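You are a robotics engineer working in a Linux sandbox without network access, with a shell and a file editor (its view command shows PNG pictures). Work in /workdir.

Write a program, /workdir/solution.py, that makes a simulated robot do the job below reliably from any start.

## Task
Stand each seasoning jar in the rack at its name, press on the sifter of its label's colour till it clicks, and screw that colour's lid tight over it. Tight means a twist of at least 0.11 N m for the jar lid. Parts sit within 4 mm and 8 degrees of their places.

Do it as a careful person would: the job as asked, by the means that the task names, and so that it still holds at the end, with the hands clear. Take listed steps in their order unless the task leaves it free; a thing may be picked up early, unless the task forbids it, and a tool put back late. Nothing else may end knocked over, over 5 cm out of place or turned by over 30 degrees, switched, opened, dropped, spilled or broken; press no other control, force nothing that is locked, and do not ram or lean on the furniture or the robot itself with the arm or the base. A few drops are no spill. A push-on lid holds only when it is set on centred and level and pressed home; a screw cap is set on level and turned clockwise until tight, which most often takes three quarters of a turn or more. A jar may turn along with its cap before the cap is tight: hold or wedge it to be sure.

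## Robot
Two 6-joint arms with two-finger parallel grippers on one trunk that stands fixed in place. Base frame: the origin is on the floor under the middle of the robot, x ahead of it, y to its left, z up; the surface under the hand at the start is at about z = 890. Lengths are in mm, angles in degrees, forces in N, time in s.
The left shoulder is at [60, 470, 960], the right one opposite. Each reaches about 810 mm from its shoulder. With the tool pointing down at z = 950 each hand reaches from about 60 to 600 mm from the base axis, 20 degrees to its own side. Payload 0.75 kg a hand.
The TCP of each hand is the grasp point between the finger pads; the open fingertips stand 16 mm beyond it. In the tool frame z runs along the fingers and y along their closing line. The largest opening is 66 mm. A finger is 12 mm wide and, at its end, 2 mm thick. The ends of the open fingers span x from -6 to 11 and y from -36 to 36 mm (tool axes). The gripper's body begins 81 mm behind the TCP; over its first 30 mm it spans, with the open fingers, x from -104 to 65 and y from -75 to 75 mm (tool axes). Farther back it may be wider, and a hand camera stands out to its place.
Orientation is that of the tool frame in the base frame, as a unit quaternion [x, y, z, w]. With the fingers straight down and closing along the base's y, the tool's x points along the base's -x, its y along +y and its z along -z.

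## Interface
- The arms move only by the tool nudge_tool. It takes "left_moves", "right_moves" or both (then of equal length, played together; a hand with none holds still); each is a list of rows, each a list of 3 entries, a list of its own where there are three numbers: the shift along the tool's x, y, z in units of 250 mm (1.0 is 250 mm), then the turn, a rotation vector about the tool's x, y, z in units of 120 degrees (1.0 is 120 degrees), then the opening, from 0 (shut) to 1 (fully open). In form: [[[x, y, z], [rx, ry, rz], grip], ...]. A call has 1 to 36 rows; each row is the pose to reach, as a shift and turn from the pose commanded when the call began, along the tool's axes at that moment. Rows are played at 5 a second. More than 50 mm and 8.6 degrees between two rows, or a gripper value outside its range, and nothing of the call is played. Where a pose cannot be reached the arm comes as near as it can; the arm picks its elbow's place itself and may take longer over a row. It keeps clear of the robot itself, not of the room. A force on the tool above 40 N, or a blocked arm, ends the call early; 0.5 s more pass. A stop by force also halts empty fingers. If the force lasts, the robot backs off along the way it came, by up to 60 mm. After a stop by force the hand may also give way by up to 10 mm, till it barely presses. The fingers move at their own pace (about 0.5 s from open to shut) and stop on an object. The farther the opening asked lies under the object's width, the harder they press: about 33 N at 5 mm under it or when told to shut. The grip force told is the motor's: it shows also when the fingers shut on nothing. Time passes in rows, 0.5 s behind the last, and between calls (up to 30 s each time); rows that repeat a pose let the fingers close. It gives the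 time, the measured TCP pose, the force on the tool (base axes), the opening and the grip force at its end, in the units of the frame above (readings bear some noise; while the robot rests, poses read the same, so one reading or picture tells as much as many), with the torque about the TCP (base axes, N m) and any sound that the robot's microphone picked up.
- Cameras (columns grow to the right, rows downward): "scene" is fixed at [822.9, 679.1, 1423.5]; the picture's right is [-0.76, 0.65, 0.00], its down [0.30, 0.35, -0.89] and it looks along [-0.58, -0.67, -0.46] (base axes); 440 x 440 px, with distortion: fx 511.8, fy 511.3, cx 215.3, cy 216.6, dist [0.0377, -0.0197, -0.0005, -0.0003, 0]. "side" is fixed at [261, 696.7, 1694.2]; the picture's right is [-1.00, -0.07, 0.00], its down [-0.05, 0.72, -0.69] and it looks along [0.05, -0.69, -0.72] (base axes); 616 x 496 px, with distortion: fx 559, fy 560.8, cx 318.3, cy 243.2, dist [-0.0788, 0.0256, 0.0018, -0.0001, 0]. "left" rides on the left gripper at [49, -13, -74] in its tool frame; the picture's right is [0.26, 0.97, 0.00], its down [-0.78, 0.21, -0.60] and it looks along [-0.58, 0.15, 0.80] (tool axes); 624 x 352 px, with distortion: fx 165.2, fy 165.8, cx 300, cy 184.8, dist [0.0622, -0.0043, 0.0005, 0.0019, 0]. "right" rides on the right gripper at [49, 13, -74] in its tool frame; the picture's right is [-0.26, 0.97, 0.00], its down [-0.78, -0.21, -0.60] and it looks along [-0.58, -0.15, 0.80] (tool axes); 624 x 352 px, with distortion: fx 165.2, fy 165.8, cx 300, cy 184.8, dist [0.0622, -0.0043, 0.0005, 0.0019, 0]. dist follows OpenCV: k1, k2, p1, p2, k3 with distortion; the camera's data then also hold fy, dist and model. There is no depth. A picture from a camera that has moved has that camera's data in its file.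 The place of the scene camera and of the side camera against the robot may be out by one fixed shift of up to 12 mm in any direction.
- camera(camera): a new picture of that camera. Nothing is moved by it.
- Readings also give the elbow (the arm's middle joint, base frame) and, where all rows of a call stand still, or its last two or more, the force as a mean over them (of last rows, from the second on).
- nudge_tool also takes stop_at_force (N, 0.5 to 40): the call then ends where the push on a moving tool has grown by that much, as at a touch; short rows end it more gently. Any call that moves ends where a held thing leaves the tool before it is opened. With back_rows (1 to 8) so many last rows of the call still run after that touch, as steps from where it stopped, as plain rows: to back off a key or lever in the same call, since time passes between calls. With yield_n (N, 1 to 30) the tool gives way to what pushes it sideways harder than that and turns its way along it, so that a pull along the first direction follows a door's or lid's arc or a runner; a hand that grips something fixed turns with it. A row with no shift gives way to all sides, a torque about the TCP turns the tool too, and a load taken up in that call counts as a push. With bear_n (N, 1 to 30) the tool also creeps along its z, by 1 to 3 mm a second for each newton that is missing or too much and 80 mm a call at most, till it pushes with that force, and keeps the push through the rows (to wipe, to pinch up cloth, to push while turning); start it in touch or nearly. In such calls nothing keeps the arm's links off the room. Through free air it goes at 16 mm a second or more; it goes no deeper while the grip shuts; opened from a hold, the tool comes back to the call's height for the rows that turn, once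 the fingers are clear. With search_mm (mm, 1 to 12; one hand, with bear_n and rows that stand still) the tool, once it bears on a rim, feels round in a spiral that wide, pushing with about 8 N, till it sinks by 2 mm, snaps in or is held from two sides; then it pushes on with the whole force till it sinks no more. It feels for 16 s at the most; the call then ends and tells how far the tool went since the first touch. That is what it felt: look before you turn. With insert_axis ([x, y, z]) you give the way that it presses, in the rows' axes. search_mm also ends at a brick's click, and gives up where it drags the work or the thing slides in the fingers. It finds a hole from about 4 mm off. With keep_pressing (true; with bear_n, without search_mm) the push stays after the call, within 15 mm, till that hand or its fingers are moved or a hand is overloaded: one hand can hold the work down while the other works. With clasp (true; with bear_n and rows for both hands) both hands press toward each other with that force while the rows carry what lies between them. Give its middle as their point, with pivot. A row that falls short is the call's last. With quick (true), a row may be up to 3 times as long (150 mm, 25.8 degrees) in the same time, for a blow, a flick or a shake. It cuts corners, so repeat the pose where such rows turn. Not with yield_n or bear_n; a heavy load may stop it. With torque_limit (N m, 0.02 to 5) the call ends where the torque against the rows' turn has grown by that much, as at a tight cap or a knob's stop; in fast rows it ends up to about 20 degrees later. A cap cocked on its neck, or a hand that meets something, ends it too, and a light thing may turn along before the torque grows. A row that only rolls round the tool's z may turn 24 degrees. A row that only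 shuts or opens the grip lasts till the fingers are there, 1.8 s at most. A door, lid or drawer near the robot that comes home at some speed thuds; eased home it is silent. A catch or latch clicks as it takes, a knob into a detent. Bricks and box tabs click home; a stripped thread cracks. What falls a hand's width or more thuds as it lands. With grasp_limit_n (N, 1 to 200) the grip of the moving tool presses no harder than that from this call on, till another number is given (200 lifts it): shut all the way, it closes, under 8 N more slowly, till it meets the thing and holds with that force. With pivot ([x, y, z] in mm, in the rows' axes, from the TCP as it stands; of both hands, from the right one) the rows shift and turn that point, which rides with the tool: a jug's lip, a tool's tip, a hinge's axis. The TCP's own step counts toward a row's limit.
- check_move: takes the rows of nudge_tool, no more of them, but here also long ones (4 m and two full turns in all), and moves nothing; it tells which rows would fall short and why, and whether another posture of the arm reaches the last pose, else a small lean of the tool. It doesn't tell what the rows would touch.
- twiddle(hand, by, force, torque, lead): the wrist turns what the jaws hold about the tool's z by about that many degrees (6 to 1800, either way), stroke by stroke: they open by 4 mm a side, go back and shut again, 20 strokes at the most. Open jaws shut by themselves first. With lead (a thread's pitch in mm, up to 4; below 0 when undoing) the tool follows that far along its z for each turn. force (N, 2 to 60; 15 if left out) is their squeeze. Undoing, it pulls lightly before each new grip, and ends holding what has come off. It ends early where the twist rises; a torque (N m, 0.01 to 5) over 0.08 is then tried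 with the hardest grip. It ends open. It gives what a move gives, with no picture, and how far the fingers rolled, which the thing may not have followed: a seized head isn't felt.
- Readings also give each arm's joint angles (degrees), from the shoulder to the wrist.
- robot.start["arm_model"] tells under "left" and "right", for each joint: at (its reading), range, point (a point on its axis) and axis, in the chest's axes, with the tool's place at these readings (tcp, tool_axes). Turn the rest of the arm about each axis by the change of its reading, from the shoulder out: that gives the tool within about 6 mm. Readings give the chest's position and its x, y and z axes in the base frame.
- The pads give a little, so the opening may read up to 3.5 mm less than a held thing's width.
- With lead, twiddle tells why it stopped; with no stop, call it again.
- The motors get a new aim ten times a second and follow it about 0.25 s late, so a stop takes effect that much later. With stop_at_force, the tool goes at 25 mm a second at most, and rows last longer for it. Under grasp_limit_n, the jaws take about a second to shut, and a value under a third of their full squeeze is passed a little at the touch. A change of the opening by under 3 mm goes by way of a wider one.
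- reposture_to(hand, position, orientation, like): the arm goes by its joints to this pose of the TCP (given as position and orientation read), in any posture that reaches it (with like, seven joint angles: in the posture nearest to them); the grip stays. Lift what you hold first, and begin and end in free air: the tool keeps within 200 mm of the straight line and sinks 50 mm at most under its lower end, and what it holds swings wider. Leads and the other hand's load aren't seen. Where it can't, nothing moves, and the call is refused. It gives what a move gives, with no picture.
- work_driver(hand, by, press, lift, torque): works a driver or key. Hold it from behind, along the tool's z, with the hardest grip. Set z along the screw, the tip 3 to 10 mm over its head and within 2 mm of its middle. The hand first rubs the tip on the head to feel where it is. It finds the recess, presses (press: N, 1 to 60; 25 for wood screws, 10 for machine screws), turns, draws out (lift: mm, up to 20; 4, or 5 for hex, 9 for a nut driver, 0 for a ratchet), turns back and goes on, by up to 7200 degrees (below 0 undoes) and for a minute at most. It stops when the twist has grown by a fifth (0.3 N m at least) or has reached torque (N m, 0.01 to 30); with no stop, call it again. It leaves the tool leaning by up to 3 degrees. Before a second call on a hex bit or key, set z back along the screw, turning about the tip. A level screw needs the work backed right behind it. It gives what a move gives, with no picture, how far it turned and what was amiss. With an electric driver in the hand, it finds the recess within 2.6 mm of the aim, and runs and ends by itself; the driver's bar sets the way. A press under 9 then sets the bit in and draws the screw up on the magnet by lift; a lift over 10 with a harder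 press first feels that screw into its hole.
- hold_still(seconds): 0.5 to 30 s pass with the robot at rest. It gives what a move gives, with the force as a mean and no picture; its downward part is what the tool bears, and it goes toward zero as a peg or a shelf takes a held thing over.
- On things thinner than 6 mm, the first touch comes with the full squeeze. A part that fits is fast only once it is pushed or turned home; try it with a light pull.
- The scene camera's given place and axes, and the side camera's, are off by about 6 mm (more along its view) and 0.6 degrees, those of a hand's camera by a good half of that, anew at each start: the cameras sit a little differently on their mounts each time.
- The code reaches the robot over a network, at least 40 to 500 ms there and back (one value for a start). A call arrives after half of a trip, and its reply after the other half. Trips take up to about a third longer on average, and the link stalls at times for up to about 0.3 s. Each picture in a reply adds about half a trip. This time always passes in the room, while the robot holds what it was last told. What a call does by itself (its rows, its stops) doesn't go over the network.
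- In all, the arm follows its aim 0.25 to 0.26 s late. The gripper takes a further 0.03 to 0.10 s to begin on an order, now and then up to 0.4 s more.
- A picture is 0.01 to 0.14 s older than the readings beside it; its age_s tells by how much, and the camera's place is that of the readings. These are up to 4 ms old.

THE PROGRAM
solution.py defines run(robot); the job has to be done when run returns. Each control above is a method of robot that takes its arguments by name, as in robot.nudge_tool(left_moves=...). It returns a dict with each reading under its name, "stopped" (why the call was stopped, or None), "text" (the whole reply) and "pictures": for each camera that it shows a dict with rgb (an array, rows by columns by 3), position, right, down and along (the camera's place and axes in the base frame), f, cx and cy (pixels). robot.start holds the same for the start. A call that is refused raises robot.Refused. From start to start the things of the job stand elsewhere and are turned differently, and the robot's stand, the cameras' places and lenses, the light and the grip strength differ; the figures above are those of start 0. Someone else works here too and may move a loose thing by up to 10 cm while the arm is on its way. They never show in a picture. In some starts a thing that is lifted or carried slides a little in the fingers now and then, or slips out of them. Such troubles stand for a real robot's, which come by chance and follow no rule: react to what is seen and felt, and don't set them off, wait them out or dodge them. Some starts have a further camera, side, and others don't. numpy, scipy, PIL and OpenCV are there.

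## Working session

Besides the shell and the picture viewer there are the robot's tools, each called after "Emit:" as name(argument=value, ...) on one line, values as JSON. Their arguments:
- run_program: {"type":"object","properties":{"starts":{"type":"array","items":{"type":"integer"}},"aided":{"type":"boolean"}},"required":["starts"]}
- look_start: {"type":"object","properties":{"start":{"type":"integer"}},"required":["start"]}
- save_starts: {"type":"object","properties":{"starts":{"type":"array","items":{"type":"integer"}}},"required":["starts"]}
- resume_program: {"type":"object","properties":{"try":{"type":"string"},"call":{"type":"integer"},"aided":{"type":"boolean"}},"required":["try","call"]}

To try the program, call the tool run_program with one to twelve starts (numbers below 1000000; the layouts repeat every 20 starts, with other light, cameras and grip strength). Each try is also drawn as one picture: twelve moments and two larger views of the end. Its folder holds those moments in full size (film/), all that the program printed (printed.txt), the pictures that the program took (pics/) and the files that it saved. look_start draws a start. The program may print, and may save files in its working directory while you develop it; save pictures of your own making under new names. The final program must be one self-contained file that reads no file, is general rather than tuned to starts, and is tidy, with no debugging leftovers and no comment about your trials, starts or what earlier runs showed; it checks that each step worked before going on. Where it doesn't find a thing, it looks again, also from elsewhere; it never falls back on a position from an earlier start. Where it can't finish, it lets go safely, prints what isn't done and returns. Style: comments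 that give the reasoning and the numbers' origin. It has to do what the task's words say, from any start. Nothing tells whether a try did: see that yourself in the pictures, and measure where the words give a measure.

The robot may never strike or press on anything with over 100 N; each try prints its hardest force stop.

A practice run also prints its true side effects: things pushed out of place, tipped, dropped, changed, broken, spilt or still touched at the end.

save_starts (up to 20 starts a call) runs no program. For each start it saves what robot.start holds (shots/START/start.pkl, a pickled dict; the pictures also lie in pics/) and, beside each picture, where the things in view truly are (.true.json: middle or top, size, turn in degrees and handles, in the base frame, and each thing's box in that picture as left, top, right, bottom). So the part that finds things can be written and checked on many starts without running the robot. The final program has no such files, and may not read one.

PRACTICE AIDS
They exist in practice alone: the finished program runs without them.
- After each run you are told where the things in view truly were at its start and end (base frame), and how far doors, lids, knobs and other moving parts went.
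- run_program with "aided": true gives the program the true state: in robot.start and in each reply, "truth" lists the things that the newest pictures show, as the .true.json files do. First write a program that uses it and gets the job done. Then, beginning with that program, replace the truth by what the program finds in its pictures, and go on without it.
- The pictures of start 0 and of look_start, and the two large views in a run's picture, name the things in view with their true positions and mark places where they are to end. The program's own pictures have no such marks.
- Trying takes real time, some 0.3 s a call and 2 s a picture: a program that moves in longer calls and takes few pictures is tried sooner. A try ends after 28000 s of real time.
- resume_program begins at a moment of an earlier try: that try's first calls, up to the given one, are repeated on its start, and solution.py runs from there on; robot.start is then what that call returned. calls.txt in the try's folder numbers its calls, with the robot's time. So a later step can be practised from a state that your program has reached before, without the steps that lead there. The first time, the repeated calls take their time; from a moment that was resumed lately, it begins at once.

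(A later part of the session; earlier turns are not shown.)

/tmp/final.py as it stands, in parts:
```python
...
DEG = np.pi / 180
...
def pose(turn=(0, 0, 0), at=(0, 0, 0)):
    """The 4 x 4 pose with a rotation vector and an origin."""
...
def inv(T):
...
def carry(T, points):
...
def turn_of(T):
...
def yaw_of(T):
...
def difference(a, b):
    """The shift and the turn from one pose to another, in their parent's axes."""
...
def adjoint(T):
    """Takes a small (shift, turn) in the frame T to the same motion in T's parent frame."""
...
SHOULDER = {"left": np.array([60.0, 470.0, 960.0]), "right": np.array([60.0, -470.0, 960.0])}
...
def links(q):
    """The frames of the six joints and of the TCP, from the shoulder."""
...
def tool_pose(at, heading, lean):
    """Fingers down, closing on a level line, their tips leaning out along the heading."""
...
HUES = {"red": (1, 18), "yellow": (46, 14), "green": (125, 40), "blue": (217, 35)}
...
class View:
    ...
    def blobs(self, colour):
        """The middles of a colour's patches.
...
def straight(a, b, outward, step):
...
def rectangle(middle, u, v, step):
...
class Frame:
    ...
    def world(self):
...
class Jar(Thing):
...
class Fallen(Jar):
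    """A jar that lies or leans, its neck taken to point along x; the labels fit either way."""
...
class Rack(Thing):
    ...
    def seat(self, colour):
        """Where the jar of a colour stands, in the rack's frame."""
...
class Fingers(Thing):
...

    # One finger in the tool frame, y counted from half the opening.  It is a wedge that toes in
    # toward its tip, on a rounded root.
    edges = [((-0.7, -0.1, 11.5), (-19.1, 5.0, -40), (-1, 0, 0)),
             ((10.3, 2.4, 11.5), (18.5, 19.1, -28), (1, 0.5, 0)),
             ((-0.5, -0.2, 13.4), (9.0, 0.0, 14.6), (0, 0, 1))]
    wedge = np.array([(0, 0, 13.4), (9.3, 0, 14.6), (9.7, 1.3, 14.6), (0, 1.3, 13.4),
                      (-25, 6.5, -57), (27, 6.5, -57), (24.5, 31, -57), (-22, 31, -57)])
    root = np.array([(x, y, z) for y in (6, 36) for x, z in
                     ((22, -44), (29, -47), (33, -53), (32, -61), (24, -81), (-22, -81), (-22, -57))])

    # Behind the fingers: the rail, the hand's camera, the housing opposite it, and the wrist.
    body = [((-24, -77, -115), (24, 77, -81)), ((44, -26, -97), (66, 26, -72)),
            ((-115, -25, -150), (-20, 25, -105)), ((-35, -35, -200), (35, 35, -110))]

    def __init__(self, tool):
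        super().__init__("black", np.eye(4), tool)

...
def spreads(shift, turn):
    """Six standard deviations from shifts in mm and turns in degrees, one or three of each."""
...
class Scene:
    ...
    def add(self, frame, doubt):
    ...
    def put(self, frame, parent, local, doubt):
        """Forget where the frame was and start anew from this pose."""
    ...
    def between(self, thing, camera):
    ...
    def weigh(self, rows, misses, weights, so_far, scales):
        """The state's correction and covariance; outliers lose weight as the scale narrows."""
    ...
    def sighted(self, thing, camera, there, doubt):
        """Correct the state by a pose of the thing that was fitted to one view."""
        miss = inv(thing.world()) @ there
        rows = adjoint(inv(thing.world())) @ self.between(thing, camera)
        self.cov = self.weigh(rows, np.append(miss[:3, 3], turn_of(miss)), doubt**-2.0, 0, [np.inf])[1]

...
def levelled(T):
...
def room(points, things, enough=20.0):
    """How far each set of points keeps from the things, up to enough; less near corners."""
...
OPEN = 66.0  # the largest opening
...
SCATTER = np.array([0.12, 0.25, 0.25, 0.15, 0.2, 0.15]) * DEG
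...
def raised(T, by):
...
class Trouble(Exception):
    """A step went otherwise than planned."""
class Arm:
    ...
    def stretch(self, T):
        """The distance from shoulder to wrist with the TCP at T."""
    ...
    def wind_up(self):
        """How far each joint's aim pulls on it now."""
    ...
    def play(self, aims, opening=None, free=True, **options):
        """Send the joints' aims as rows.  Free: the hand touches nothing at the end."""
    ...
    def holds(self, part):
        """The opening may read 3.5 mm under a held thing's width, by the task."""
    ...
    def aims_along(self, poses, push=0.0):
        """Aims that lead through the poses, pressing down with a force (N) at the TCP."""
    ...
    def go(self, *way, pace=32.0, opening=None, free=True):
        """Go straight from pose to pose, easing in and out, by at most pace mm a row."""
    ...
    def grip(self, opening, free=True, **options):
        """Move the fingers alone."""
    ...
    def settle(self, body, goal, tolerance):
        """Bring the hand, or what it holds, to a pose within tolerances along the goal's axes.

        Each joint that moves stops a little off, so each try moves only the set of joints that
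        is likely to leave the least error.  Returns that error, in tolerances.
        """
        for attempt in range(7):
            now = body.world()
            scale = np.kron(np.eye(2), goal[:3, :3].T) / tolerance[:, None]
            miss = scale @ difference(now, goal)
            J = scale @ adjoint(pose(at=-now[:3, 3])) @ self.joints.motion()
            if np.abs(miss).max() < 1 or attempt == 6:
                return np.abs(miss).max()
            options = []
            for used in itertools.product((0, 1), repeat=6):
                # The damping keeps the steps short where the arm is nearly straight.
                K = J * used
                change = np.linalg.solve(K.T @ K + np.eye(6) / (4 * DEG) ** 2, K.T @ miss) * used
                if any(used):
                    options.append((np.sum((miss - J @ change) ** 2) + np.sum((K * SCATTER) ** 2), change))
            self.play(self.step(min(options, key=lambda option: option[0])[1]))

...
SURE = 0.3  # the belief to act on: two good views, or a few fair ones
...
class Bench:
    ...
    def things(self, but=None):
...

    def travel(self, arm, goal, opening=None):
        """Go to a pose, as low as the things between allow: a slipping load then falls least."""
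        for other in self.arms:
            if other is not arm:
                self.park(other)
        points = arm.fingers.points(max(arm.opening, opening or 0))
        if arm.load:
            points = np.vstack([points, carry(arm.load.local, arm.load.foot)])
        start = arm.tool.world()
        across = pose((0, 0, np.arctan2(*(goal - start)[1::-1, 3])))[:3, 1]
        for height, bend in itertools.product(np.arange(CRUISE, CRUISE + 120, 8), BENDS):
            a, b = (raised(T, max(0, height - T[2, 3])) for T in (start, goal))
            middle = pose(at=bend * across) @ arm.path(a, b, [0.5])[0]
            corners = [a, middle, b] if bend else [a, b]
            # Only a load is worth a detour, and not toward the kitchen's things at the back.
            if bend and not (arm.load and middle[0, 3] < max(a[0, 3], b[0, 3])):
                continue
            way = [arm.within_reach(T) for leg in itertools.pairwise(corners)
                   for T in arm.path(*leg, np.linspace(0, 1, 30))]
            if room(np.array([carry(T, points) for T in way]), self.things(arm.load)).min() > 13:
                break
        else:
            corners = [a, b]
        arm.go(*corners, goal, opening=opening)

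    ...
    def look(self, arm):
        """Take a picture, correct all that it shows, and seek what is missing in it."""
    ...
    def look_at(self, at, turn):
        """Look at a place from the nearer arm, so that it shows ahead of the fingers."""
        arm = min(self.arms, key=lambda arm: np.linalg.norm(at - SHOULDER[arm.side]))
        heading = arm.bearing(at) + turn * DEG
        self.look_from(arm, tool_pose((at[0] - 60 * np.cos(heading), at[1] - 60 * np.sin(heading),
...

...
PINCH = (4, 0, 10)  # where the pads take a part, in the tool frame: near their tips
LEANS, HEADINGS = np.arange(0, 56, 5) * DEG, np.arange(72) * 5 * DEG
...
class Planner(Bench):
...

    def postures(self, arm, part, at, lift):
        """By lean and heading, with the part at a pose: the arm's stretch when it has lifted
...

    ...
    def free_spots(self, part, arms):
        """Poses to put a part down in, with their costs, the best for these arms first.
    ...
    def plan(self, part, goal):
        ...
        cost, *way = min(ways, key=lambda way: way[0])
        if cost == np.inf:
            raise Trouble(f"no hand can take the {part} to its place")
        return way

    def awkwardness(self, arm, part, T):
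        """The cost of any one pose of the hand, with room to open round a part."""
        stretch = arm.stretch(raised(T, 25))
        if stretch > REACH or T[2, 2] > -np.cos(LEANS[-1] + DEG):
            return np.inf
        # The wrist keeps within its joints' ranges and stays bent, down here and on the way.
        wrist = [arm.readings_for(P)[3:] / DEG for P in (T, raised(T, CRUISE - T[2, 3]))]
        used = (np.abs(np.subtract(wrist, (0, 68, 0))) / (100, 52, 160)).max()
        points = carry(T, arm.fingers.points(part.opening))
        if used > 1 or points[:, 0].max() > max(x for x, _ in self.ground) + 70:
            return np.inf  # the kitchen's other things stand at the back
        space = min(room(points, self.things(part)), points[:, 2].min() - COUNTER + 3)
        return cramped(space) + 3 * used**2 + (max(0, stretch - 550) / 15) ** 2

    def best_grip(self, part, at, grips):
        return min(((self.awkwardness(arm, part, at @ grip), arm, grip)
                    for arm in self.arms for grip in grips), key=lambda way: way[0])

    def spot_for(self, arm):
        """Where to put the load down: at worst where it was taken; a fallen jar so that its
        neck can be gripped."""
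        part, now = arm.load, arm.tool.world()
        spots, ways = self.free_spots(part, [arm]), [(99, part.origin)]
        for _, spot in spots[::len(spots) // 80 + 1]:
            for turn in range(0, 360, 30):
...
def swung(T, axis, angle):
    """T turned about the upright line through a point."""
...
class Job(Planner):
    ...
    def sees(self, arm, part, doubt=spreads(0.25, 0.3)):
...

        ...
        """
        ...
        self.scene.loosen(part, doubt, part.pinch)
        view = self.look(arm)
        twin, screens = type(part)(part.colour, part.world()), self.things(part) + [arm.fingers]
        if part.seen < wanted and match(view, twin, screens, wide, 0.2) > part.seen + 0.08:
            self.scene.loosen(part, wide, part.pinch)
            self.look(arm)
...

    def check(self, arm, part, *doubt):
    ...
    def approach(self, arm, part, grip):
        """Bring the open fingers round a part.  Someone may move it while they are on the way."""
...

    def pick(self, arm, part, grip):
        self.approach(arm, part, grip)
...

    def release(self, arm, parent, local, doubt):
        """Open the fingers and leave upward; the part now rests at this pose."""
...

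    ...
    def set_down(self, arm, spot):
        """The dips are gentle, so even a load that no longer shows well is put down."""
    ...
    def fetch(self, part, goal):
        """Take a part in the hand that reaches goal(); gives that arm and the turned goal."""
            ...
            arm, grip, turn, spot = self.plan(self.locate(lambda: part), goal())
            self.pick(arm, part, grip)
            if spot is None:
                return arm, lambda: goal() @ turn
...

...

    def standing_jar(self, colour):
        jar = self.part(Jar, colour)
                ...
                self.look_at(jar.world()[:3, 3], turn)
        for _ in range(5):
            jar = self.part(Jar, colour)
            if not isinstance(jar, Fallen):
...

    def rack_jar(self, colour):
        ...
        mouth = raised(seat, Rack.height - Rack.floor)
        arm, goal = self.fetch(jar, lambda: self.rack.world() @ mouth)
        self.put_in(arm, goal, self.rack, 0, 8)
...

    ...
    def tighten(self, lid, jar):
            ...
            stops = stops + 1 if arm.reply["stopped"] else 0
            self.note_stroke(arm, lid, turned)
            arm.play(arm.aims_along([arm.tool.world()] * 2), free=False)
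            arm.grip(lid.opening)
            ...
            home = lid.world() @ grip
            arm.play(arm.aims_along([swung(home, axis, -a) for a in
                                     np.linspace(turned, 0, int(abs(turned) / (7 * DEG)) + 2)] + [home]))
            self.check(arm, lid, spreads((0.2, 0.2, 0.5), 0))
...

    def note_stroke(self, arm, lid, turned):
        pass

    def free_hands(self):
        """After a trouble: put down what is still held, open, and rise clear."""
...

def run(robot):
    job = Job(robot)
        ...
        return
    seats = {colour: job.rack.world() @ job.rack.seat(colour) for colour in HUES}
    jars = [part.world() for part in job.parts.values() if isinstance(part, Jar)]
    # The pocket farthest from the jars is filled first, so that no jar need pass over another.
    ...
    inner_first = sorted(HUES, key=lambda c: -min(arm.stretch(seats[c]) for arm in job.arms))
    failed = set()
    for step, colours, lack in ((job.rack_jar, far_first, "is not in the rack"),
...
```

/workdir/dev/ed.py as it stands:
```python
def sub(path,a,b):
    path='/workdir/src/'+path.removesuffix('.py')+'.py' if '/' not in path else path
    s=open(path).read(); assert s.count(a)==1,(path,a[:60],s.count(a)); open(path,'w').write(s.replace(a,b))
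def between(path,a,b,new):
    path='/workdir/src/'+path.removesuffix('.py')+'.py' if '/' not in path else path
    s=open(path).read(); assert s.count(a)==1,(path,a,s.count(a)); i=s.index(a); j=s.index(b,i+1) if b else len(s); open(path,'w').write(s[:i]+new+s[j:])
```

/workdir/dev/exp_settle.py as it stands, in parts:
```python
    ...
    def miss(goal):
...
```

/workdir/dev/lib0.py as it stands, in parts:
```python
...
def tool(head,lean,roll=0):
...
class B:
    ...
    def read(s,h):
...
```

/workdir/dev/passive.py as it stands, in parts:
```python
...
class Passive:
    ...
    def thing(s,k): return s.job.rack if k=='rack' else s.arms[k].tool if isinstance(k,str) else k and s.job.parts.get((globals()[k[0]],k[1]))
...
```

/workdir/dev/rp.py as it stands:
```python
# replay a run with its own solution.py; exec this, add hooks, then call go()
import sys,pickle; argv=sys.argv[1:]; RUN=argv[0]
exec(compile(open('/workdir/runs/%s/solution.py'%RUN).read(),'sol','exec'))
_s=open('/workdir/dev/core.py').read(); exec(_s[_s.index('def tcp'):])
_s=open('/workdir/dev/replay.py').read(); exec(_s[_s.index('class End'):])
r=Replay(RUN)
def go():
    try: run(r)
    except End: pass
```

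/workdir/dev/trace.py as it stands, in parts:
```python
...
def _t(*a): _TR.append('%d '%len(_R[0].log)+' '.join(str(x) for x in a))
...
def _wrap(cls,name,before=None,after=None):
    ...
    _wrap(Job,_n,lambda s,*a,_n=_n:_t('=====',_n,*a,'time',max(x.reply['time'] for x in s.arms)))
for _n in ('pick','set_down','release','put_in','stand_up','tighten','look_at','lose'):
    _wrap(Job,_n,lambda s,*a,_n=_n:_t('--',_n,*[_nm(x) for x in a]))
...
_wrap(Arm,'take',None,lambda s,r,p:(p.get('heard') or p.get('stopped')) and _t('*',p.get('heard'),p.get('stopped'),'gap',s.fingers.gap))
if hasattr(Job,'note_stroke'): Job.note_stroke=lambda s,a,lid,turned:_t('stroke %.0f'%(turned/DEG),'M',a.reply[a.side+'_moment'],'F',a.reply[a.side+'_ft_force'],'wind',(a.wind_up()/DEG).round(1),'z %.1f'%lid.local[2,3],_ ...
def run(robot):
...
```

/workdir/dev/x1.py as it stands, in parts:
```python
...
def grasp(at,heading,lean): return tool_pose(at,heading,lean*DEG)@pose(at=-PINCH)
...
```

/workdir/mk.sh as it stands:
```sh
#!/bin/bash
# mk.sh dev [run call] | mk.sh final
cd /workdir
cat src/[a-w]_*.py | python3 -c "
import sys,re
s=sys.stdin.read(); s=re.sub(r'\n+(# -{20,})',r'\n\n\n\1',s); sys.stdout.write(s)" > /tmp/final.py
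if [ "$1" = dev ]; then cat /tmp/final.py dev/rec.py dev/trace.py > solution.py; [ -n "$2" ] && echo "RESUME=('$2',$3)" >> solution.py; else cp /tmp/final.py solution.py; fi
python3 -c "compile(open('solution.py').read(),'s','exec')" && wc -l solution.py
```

View /tmp/m_153.png

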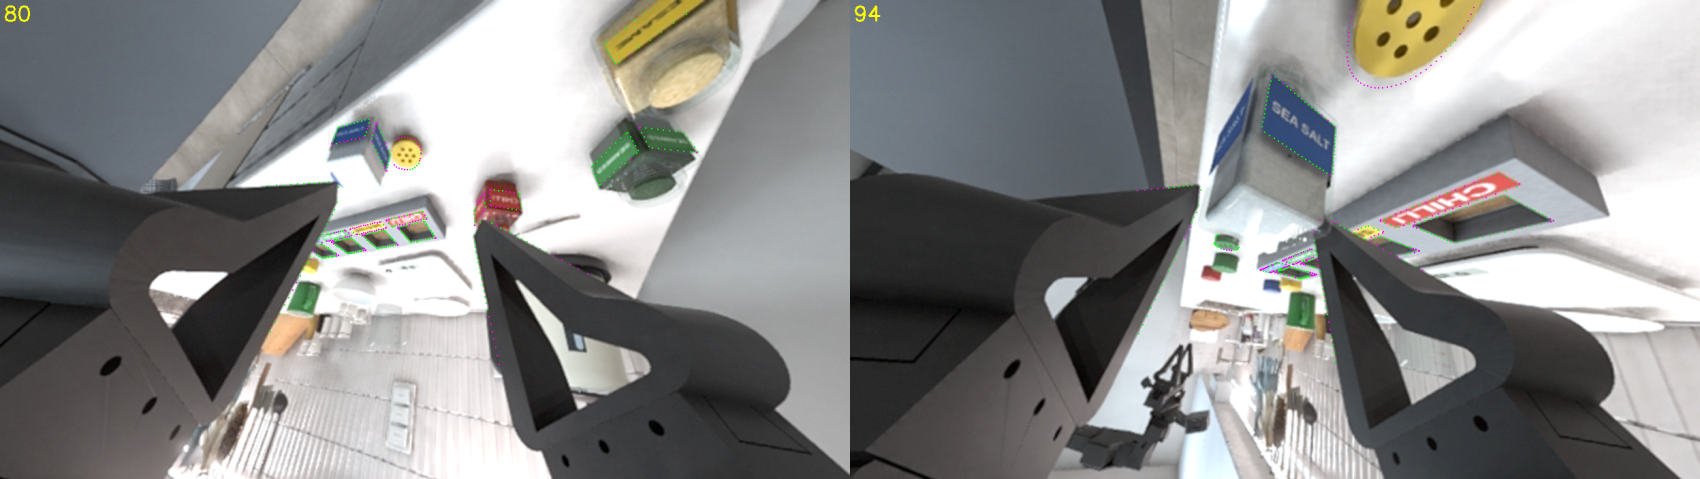

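```bash
cd /workdir; export OMP_NUM_THREADS=1 OPENBLAS_NUM_THREADS=1; awk '$1>=44 && $1<=113' runs/021_start152/trace.txt | cut -c1-190; timeout 500 python3 dev/ov3.py 021_start152 54,62,64,96
```

```text
44 shut 36.1 25.2
46 look l sR8/8 yS8/4 bJ9/10 yJ8/10 gJ6/3 rJ7/4 | (437.6 261.1 907.9 y39.1 t0.5) e-t [-0.7 18.9 -0.1] z947.0 y127.0 t1
46 TOPPLE (531.4 41.6 944.6 y9.2 t0.1)
51 !!TROUBLE rack_jar the blue jar left the fingers
51 -- lose blue jar
52 ===== rack_jar blue time 97.3
52 -- look_at  
54 look l sR9/6 bF6/10 gS7/8 gL7/7 yL8/7 bL8/10
54 -- look_at  
56 look l sR9/9 bS6/2 yS8/9 bF7/10 yJ8/10 yL7/4 rJ5/10
56 -- look_at  
58 look l sR9/5 bS7/4 rS8/10 bF7/10 gS7/10 yL7/10
60 look l sR8/8 bS8/10 yS8/10 rS8/10 gS7/10 gL7/10
60 -- look_at  
62 look l sR9/6 bS8/10 yS6/2 rS8/10 bF7/10 gS6/10 gL7/10
62 -- look_at  
64 look l sR9/8 bS6/2 yS8/10 bF7/10 yJ8/10 rJ4/2
64 -- stand_up fallen blue jar
64 -- pick left fallen blue jar 
67 look l sR9/3 bF7/8 gS7/10 gL7/10 yL8/10 bL8/10
67    at (571.3 46.3 922.6 y43.4 t30.7) e-t [ 4.8 13.3 -2.4] z944.0 y125.0 t74 pinch [ 17.  -16.6  53.2]
68 settle 0.3 stretch 584
70 look l sR8/3 bF8/9 gS7/10 gL7/10 yL8/10 bL8/10
70    at (573.6 48.9 925.6 y40.9 t23.7) e-t [ 5.5 16.4  1.7] z944.0 y127.0 t81 pinch [ 17.4 -12.5  50.9]
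77 settle 6.2 stretch 603
77 !!TROUBLE rack_jar the left hand does not get to the fallen blue jar
78 ===== rack_jar blue time 162.2
78 -- look_at  
80 look l sR9/6 bS8/10 yS6/2 rS8/10 bF3/10 gS7/10 gL7/10
80 -- look_at  
82 look l sR9/8 bS6/2 yS8/10 bF2/6 yJ8/10
82 -- look_at  
84 look l sR9/5 bF3/10 gS4/1 gL5/1 yL8/10
84 -- look_at  
86 look l sR9/7 yS5/1 bF5/10 yJ8/10 rJ5/10
86 -- look_at  
88 look l sR9/7 bS8/7 rS8/10 bF0/9 gS5/5
90 look l sR8/6 bS8/10 yS7/10 rS8/10 yJ7/10 gS7/10
90 -- look_at  
92 look l sR9/6 bF7/10 gS6/5 gL6/4 yL8/10
92 -- stand_up fallen blue jar
92 -- pick right fallen blue jar 
95 look r sR9/4 bF7/10 rJ6/10
95    at (558.2 57.7 920.1 y33.0 t1.1) e-t [ 2.3 14.4  2.1] z940.0 y112.0 t90 pinch [-10.9   3.3  64.7]
95 settle 0.9 stretch 577
97 look r sR9/7 rJ6/4
97 !!TROUBLE rack_jar the fallen blue jar is not where it was thought to be
98 ===== rack_jar blue time 225.5
98 -- look_at  
101 look l sR9/6 bF7/10 gS6/5 gL6/4 yL8/10
101 -- look_at  
103 look l sR9/8 yS8/6 bF7/10 yJ8/10 rJ5/10
103 -- look_at  
105 look l sR9/6 bS8/10 yS7/4 rS8/10 bF7/9 gS7/10 gL7/10
105 -- look_at  
107 look l sR9/7 bS6/2 yS8/10 bF7/8 yJ8/10 rJ4/1
107 -- stand_up fallen blue jar
107 -- pick right fallen blue jar 
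110 look r sR9/4 bF7/10 rJ6/10
110    at (561.3 58.4 918.9 y32.5 t1.1) e-t [ 5.2 15.   0.9] z940.0 y112.0 t90 pinch [-14.8   2.6  63.4]
110 settle 0.9 stretch 573
112 look r sR9/7 rJ7/4
112 !!TROUBLE rack_jar the fallen blue jar is not where it was thought to be
113 ===== rack_jar green time 275.6
113 plan left lean 35 turn 90 spot None
113 -- pick left green jar 
51 rack jar blue - the blue jar left the fingers
77 rack jar blue - the left hand does not get to the fallen blue jar
cpu 22
```

```bash
cd /workdir; export OMP_NUM_THREADS=1 OPENBLAS_NUM_THREADS=1; timeout 500 python3 dev/ov3.py 021_start152 64,70,95,97
```

```text
51 rack jar blue - the blue jar left the fingers
77 rack jar blue - the left hand does not get to the fallen blue jar
cpu 21
```

View /tmp/m_152.png

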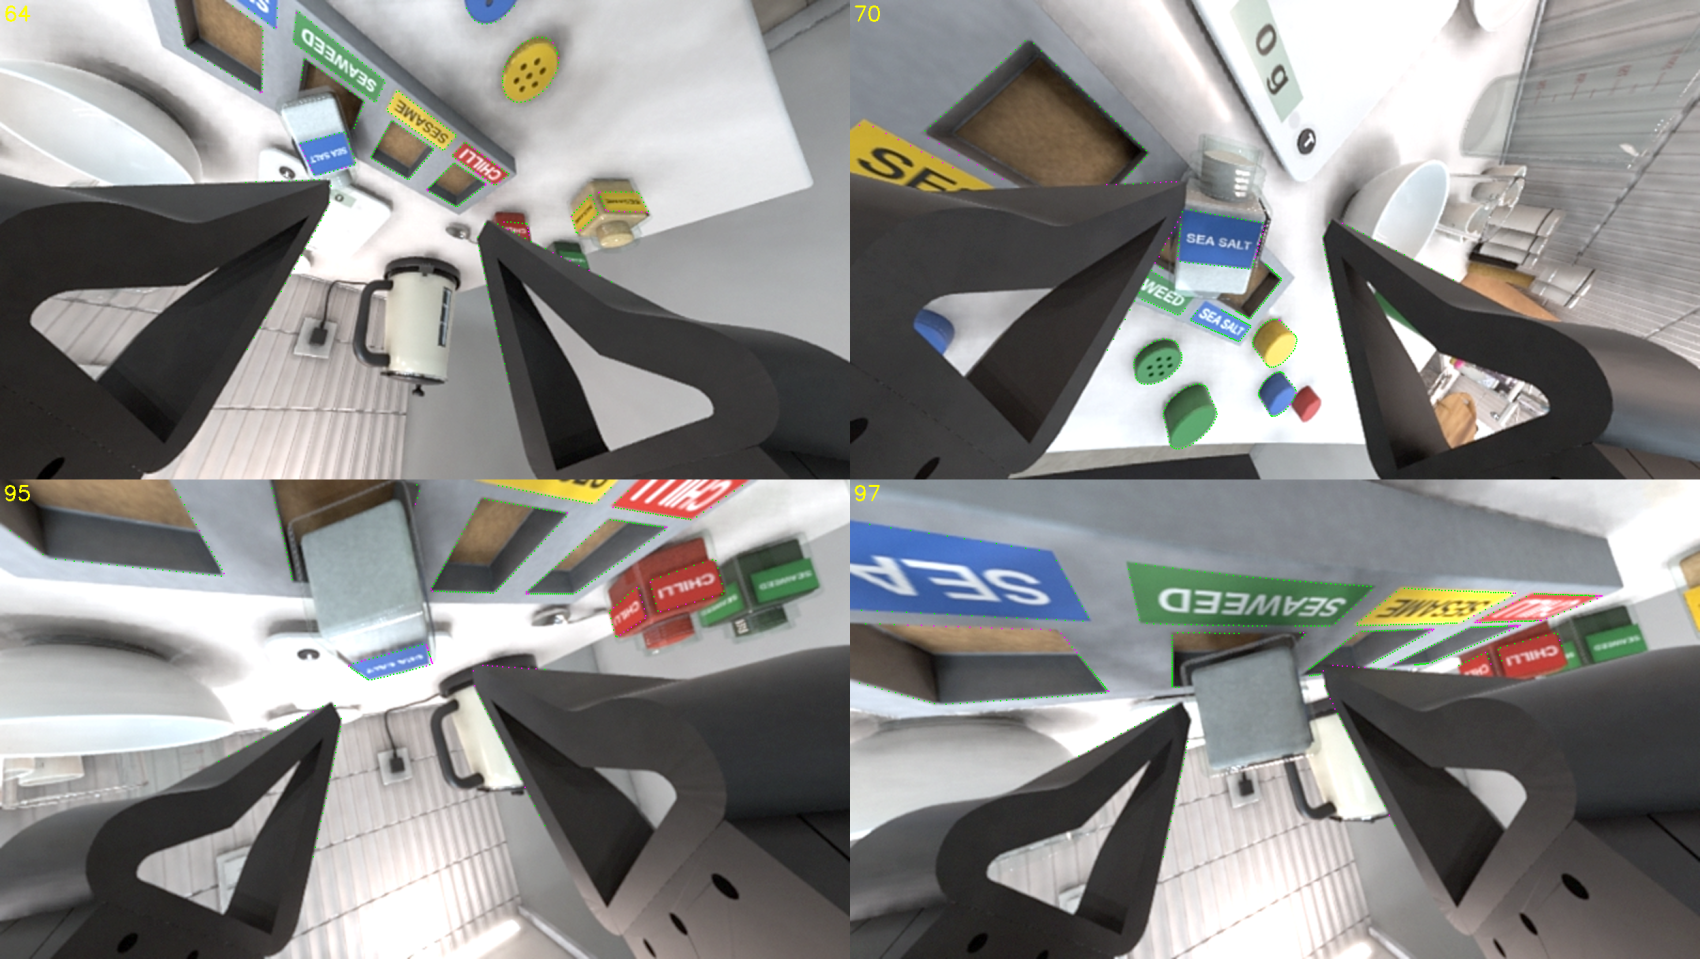

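```bash
cd /workdir; export OMP_NUM_THREADS=1 OPENBLAS_NUM_THREADS=1; awk '$1>=115 && $1<=139' runs/021_start158/trace.txt | cut -c1-190; timeout 500 python3 dev/ov3.py 021_start158 126,130,134,138; grep -l "left the fingers" runs/01[0-8]*/printed.txt | xargs grep "left the"
```

```text
115 settle 1.0 stretch 563
116 shut 35.6 22.9
118 look r sR9/3 yS6/1 yJ6/3 gJ9/10 | (374.5 84.5 911.5 y35.6 t0.3) e-t [-1.6  2.6 -0.5] z951.0 y35.0 t0
118 TOPPLE (436.8 -242.7 916.0 y31.5 t38.0)
123 !!TROUBLE rack_jar the green jar left the fingers
123 -- lose green jar
124 ===== rack_jar green time 190.4
124 -- look_at  
126 look r sR8/2 yS8/10 bS8/10 rS8/10 gF7/10 bJ7/9 yL8/10 gS8/10 bL8/10
126 -- look_at  
128 look r sR8/8 rS7/6 gF7/10 bJ7/10 yL8/8 gS7/10 gL6/1
128 -- look_at  
130 look r sR9/4 gF7/10 bJ8/10 rL8/10 yL8/8 gS7/5 bL8/10 gL7/4
133 look l sR9/5 yS8/10 bS8/10 rS8/10 rJ5/10
133 -- look_at  
136 look r gF7/10 bJ7/5 rL8/10 yL8/7 bL7/10 gL6/2
136 -- look_at  
138 look r sR8/7 rS6/4 gF7/10 bJ7/10 yL8/5 gS7/10 gL5/2
138 -- stand_up fallen green jar
138 !!TROUBLE rack_jar no hand can take the fallen green jar
138 ===== rack_jar green time 230.0
138 -- look_at  
48 rack jar blue - the blue jar left the fingers
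123 rack jar green - the green jar left the fingers
cpu 16
runs/013_start122/printed.txt:68 rack_jar blue: the blue jar left the fingers
runs/013_start122/printed.txt:248 rack_jar yellow: the yellow jar left the fingers
runs/016_start129/printed.txt:66 rack jar blue - the blue jar left the fingers
runs/017_start128/printed.txt:51 rack jar red - the red jar left the fingers
runs/018_start129/printed.txt:47 rack jar blue - the blue jar left the fingers
```

View /tmp/m_158.png

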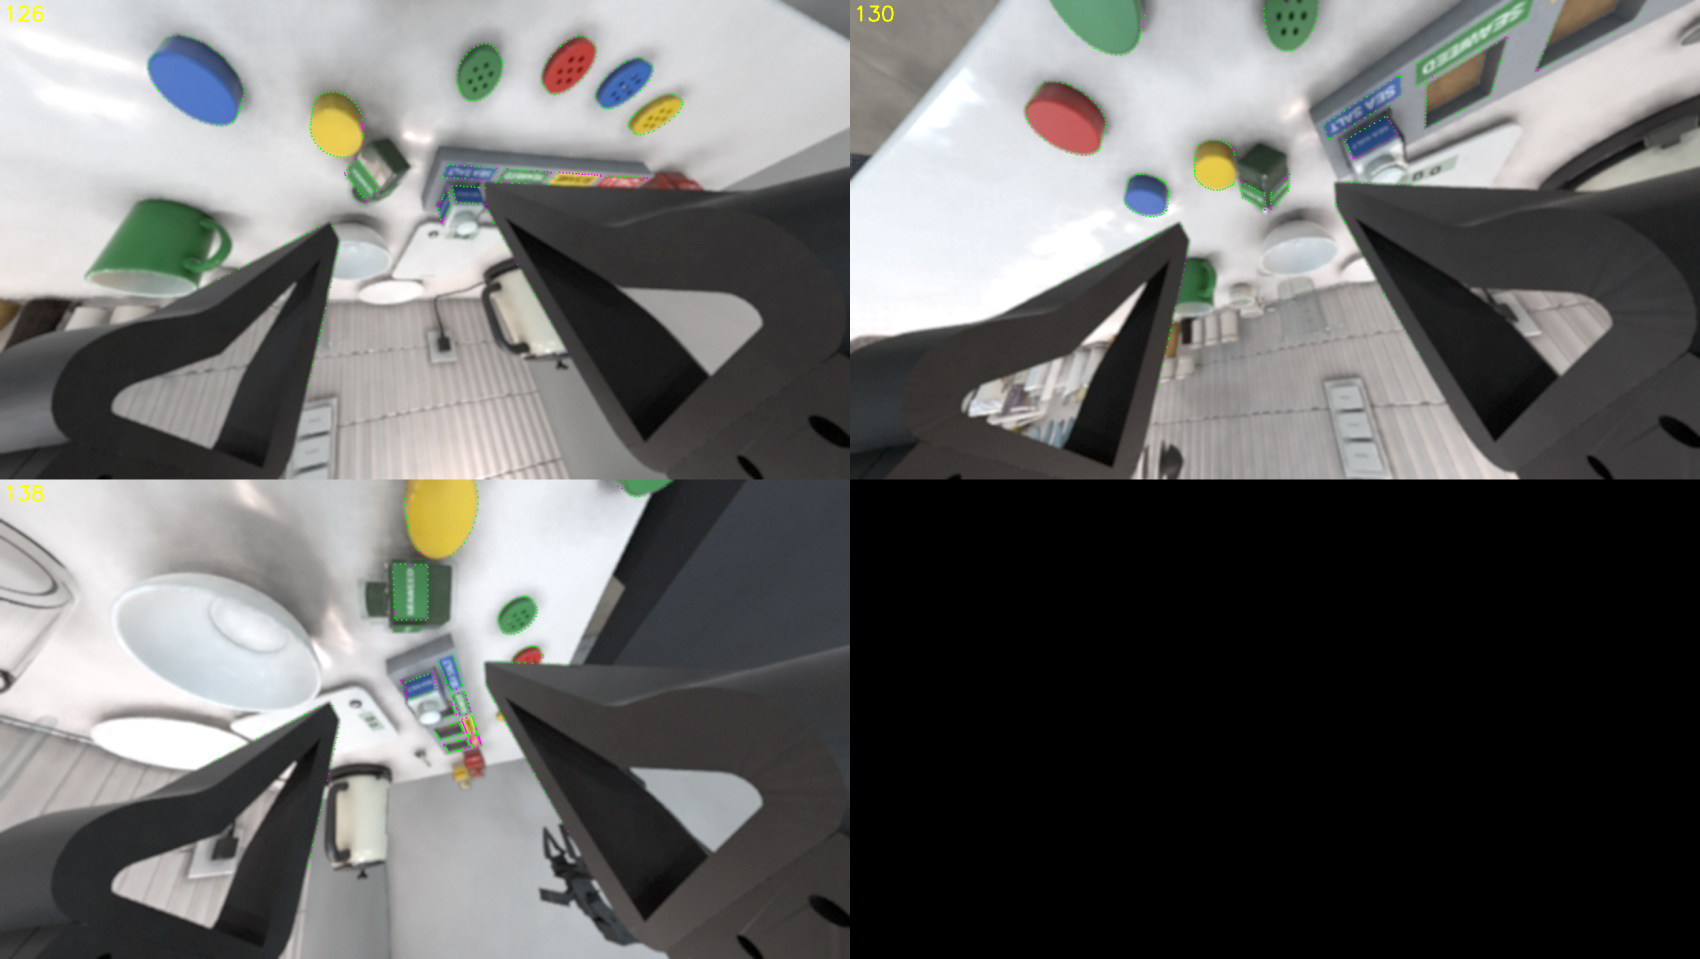

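```bash
cd /workdir; export OMP_NUM_THREADS=1 OPENBLAS_NUM_THREADS=1; python3 - <<'E'
exec(open('dev/ed.py').read())
sub('h_job','''        view = self.look(arm)
        twin, screens''','''        view = self.look(arm)
        if isinstance(part, Fallen) and not part.shown:  # seen from its end, it shows no label
            return True
        twin, screens''')
between('h_job','    def pick(self','    def release(','''    def grasp(self, arm, part, grip):
        self.approach(arm, part, grip)
        arm.grip(0, grasp_limit_n=200)
        if not arm.holds(part):
            part.belief = 0
            raise Trouble(f"the fingers missed the {part}")

    def lift(self, arm, part):
        part.origin = levelled(part.world())
        self.scene.put(part, arm.tool, inv(arm.tool.world()) @ part.world(), np.zeros(6))
        arm.load, arm.heard = part, ""
        arm.go(raised(arm.tool.world(), 20), pace=15)
        self.check(arm, part, spreads(1, 0.7))

''')
sub('h_job','''            self.pick(arm, part, grip)
            if spot is None''','''            self.grasp(arm, part, grip)
            self.lift(arm, part)
            if spot is None''')
between('h_job','''        if cost == np.inf:
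            raise Trouble(f"no hand can take the {fallen}")''','    def standing_jar','''        if cost == np.inf:
            return self.make_room(fallen)
        self.grasp(arm, fallen, grip)
        if at_end and arm.fingers.gap > 2 * fallen.radius:  # the foot's edge gives no safe hold
            self.scene.put(fallen, None, fallen.world() @ pose((0, 0, np.pi)), spreads(1, 1))
            arm.grip(fallen.opening)
            return arm.go(raised(arm.tool.world(), 35), pace=15)
        self.lift(arm, fallen)
        if at_end:
            jar = Jar(fallen.colour, fallen.local @ Fallen.jar, arm.tool)
            jar.origin = fallen.origin
            arm.load = self.parts[Jar, jar.colour] = self.scene.add(jar, spreads(1, 1))
        self.set_down(arm, self.spot_for(arm))

    def make_room(self, fallen):
        """Move aside the part that is nearest to a fallen jar, if it leaves a finger no room."""
        gaps = [(room(carry(part.world(), part.foot), [fallen], 25.0), part)
                for part in self.parts.values() if not (part.parent or isinstance(part, Fallen))]
        gap, part = min(gaps, key=lambda gap: gap[0], default=(25, None))
        arm = self.nearer_arm(fallen.world()[:3, 3])
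        spots = [spot for _, spot in (self.free_spots(part, [arm]) if gap < 25 else [])
                 if np.linalg.norm((spot - fallen.world())[:2, 3]) > 110]
        if not spots:
            raise Trouble(f"no hand can take the {fallen}")
        arm, spot = self.fetch(part, lambda: spots[0])
        self.set_down(arm, spot())

''')
sub('h_job','''        for _ in range(5):
            jar = self.part(Jar, colour)''','''        for _ in range(7):
            jar = self.part(Jar, colour)''')
sub('h_job','''        arm, goal = self.fetch(jar, lambda: self.rack.world() @ mouth)''','''        way_in = carry(raised(self.rack.world() @ mouth, 5), np.vstack([jar.foot, jar.core]))
        if room(way_in, [part for part in self.things(jar) if part.belief]) < 0:
            raise Trouble(f"something lies over the {colour} pocket")
        arm, goal = self.fetch(jar, lambda: self.rack.world() @ mouth)''')
sub('f_bench','''        arm = min(self.arms, key=lambda arm: np.linalg.norm(at - SHOULDER[arm.side]))
        heading''','''        arm = self.nearer_arm(at)
        heading''')
sub('f_bench','''    def travel(self''','''    def nearer_arm(self, at):
        return min(self.arms, key=lambda arm: np.linalg.norm(at - SHOULDER[arm.side]))

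    def travel(self''')
s=open('dev/trace.py').read().replace("('pick','set_down'","('grasp','make_room','set_down'"); open('dev/trace.py','w').write(s)
E
./mk.sh dev; awk 'length>100' /tmp/final.py
```

```text
1787 solution.py
        return [at for at in (self.spot(pixel, z) for pixel in self.blobs(colour)) if at is not None]
            parts.append(straight(out * radius + (0, 0, low), out * radius + (0, 0, high), out, step))
        parts = {colour: rectangle((x, self.plate_y, self.plate_z), (long, 0, 0), (0, short, 0), step)
                     ((22, -44), (29, -47), (33, -53), (32, -61), (24, -81), (-22, -81), (-22, -57))])
        blocks = [list(itertools.product(*(np.linspace(a, b, 2 + (b - a) // 25) for a, b in zip(*block))))
        offset += 0.2 * np.isin(self.names, ("dark", "black"))  # bright ground eats into dark shapes
        self.cov = self.weigh(rows, np.append(miss[:3, 3], turn_of(miss)), doubt**-2.0, 0, [np.inf])[1]
            least[near] = np.minimum(least[near], (local[near] @ planes[:, :3].T + planes[:, 3]).max(-1))
            rows = [[(T[:3, 3] / 250).tolist(), (turn_of(T) / DEG / 120).tolist(), self.opening / OPEN]
                    options.append((np.sum((miss - J @ change) ** 2) + np.sum((K * SCATTER) ** 2), change))
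                self.ground = [thing.world()[:2, 3] for thing in self.things() if thing.belief >= SURE]
GRIPS = np.array([[tool_pose((0, 0, 0), heading, lean) @ inv(pose(at=PINCH)) for heading in HEADINGS]
        points = hand @ poses[possible][:, :3, :3].transpose(0, 2, 1) + poses[possible][:, None, :3, 3]
        yaws = yaw_of(self.rack.world()) + np.array([0, 30, 60] if isinstance(part, Jar) else [0]) * DEG
        far = np.max([np.linalg.norm(spots[:, :3, 3] - SHOULDER[arm.side], axis=1) for arm in arms], 0)
                                     np.linspace(turned, 0, int(abs(turned) / (7 * DEG)) + 2)] + [home]))
    far_first = sorted(HUES, key=lambda c: -sum(np.linalg.norm((seats[c] - T)[:3, 3]) for T in jars))
```

```bash
cd /workdir; export OMP_NUM_THREADS=1 OPENBLAS_NUM_THREADS=1; python3 - <<'E'
exec(open('dev/ed.py').read())
sub('b_pictures','''        return [at for at in (self.spot(pixel, z) for pixel in self.blobs(colour)) if at is not None]''',
'''        spots = [self.spot(pixel, z) for pixel in self.blobs(colour)]
        return [at for at in spots if at is not None]''')
sub('b_pictures','''            parts.append(straight(out * radius + (0, 0, low), out * radius + (0, 0, high), out, step))''',
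'''            parts.append(straight(*(out * radius + (0, 0, z) for z in (low, high)), out, step))''')
sub('c_things','''        parts = {colour: rectangle((x, self.plate_y, self.plate_z), (long, 0, 0), (0, short, 0), step)
                 for colour, x in self.places.items()}''','''        parts = {colour: rectangle((x, self.plate_y, self.plate_z), (long, 0, 0), (0, short, 0),
                                   step) for colour, x in self.places.items()}''')
sub('c_things','''    root = np.array([(x, y, z) for y in (6, 36) for x, z in
                     ((22, -44), (29, -47), (33, -53), (32, -61), (24, -81), (-22, -81), (-22, -57))])''',
'''    root = np.array([(x, y, z) for y in (6, 36) for x, z in (
        (22, -44), (29, -47), (33, -53), (32, -61), (24, -81), (-22, -81), (-22, -57))])''')
sub('c_things','''        blocks = [list(itertools.product(*(np.linspace(a, b, 2 + (b - a) // 25) for a, b in zip(*block))))
                  for block in self.body]
''','''        ticks = [[np.linspace(a, b, 2 + (b - a) // 25) for a, b in zip(*block)]
                 for block in self.body]
        blocks = [list(itertools.product(*axes)) for axes in ticks]
''')
sub('c_things','''        offset += 0.2 * np.isin(self.names, ("dark", "black"))  # bright ground eats into dark shapes''',
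'''        offset += 0.2 * np.isin(self.names, ("dark", "black"))  # a bright ground eats into them''')
sub('d_scene','''        miss = inv(thing.world()) @ there
        rows = adjoint(inv(thing.world())) @ self.between(thing, camera)
        self.cov = self.weigh(rows, np.append(miss[:3, 3], turn_of(miss)), doubt**-2.0, 0, [np.inf])[1]''',
'''        miss = difference(np.eye(4), inv(thing.world()) @ there)
        rows = adjoint(inv(thing.world())) @ self.between(thing, camera)
        self.cov = self.weigh(rows, miss, doubt**-2.0, 0, [np.inf])[1]''')
sub('d_scene','''            least[near] = np.minimum(least[near], (local[near] @ planes[:, :3].T + planes[:, 3]).max(-1))''',
'''            outside = (local[near] @ planes[:, :3].T + planes[:, 3]).max(-1)
            least[near] = np.minimum(least[near], outside)''')
sub('e_arm','''            rows = [[(T[:3, 3] / 250).tolist(), (turn_of(T) / DEG / 120).tolist(), self.opening / OPEN]
                    for T in (start @ links(q)[-1] for q in some)]''','''            rows = [[(T[:3, 3] / 250).tolist(), (turn_of(T) / DEG / 120).tolist(),
                     self.opening / OPEN] for T in (start @ links(q)[-1] for q in some)]''')
sub('e_arm','''                if any(used):
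                    options.append((np.sum((miss - J @ change) ** 2) + np.sum((K * SCATTER) ** 2), change))''',
'''                left = np.sum((miss - J @ change) ** 2) + np.sum((K * SCATTER) ** 2)
                if any(used):
                    options.append((left, change))''')
sub('f_bench','''                self.ground = [thing.world()[:2, 3] for thing in self.things() if thing.belief >= SURE]''',
'''                self.ground = [thing.world()[:2, 3] for thing in self.things()
                               if thing.belief >= SURE]''')
sub('g_plan','''GRIPS = np.array([[tool_pose((0, 0, 0), heading, lean) @ inv(pose(at=PINCH)) for heading in HEADINGS]
                  for lean in LEANS])''','''GRIPS = np.array([[tool_pose((0, 0, 0), heading, lean) @ inv(pose(at=PINCH))
                   for heading in HEADINGS] for lean in LEANS])''')
sub('g_plan','''        points = hand @ poses[possible][:, :3, :3].transpose(0, 2, 1) + poses[possible][:, None, :3, 3]''',
'''        poses = poses[possible]
        points = hand @ poses[:, :3, :3].transpose(0, 2, 1) + poses[:, None, :3, 3]''')
sub('g_plan','''        yaws = yaw_of(self.rack.world()) + np.array([0, 30, 60] if isinstance(part, Jar) else [0]) * DEG''',
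'''        yaws = yaw_of(self.rack.world()) + np.arange(3 if isinstance(part, Jar) else 1) * 30 * DEG''')
sub('g_plan','''        far = np.max([np.linalg.norm(spots[:, :3, 3] - SHOULDER[arm.side], axis=1) for arm in arms], 0)''',
'''        far = np.max([np.linalg.norm(spots[:, :3, 3] - SHOULDER[arm.side], axis=1)
                      for arm in arms], 0)''')
sub('h_job','''            arm.play(arm.aims_along([swung(home, axis, -a) for a in
                                     np.linspace(turned, 0, int(abs(turned) / (7 * DEG)) + 2)] + [home]))''',
'''            angles = np.linspace(turned, 0, int(abs(turned) / (7 * DEG)) + 2)
            arm.play(arm.aims_along([swung(home, axis, -a) for a in angles] + [home]))''')
sub('h_job','''    seats = {colour: job.rack.world() @ job.rack.seat(colour) for colour in HUES}
    jars = [part.world() for part in job.parts.values() if isinstance(part, Jar)]''','''    seats = {colour: job.rack.world() @ job.rack.seat(colour) for colour in HUES}
    jars = [part.world()[:3, 3] for part in job.parts.values() if isinstance(part, Jar)]''')
sub('h_job','''-sum(np.linalg.norm((seats[c] - T)[:3, 3]) for T in jars))''','''-sum(np.linalg.norm(seats[c][:3, 3] - at) for at in jars))''')
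sub('h_job','''            self.note_stroke(arm, lid, turned)
''','')
sub('h_job','''    def note_stroke(self, arm, lid, turned):
        pass

''','')
s=open('dev/trace.py').read()
i=s.index("if hasattr(Job,'note_stroke')"); j=s.index('def run(robot)')
s=s[:i]+'''_wrap(Arm,'play',lambda s,*a,**k:setattr(s,'_T0',s.tool.world()),lambda s,r,*a,**k:'torque_limit' in k and _t('stroke %.0f'%(yaw_of(s._T0@inv(s.tool.world()))/DEG),'M',s.reply[s.side+'_moment'],'F',s.reply[s.side+'_ft_force'],'wind',(s.wind_up()/DEG).round(1)))
'''+s[j:]
open('dev/trace.py','w').write(s)
E
./mk.sh dev; awk 'length>100' /tmp/final.py
```

```text
1790 solution.py
    far_first = sorted(HUES, key=lambda c: -sum(np.linalg.norm(seats[c][:3, 3] - at) for at in jars))
```

```bash
cd /workdir; export OMP_NUM_THREADS=1 OPENBLAS_NUM_THREADS=1; python3 - <<'E'
exec(open('dev/ed.py').read())
between('h_job','''    seats = {colour''','''    failed = set()''','''    far_first, inner_first = job.orders()
''')
sub('g_plan','''    def postures(self''','''    def orders(self):
        """The order of the colours for jars and sifters, and that for lids.

        The pocket farthest from the jars is filled first, so that no jar need pass over another.
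        The lids farthest from both arms come first, as the hand needs the most room there.
        """
        seats = {colour: self.rack.world() @ self.rack.seat(colour) for colour in HUES}
        jars = [part.world() for part in self.parts.values() if isinstance(part, Jar)]
        return (sorted(HUES, key=lambda c: -sum(np.linalg.norm((seats[c] - T)[:3, 3]) for T in jars)),
                sorted(HUES, key=lambda c: -min(arm.stretch(seats[c]) for arm in self.arms)))

    def postures(self''')
sub('g_plan','''        return (sorted(HUES, key=lambda c: -sum(np.linalg.norm((seats[c] - T)[:3, 3]) for T in jars)),
                sorted(HUES, key=lambda c: -min(arm.stretch(seats[c]) for arm in self.arms)))''',
'''        from_jars = {c: sum(np.linalg.norm((seats[c] - T)[:3, 3]) for T in jars) for c in HUES}
        from_arms = {c: min(arm.stretch(seats[c]) for arm in self.arms) for c in HUES}
        return [sorted(HUES, key=far.get, reverse=True) for far in (from_jars, from_arms)]''')
E
./mk.sh dev; awk 'length>100' /tmp/final.py; cat dev/topple.py >> solution.py; rm -rf /tmp/src_022; cp -r src /tmp/src_022
```

```text
1797 solution.py
```

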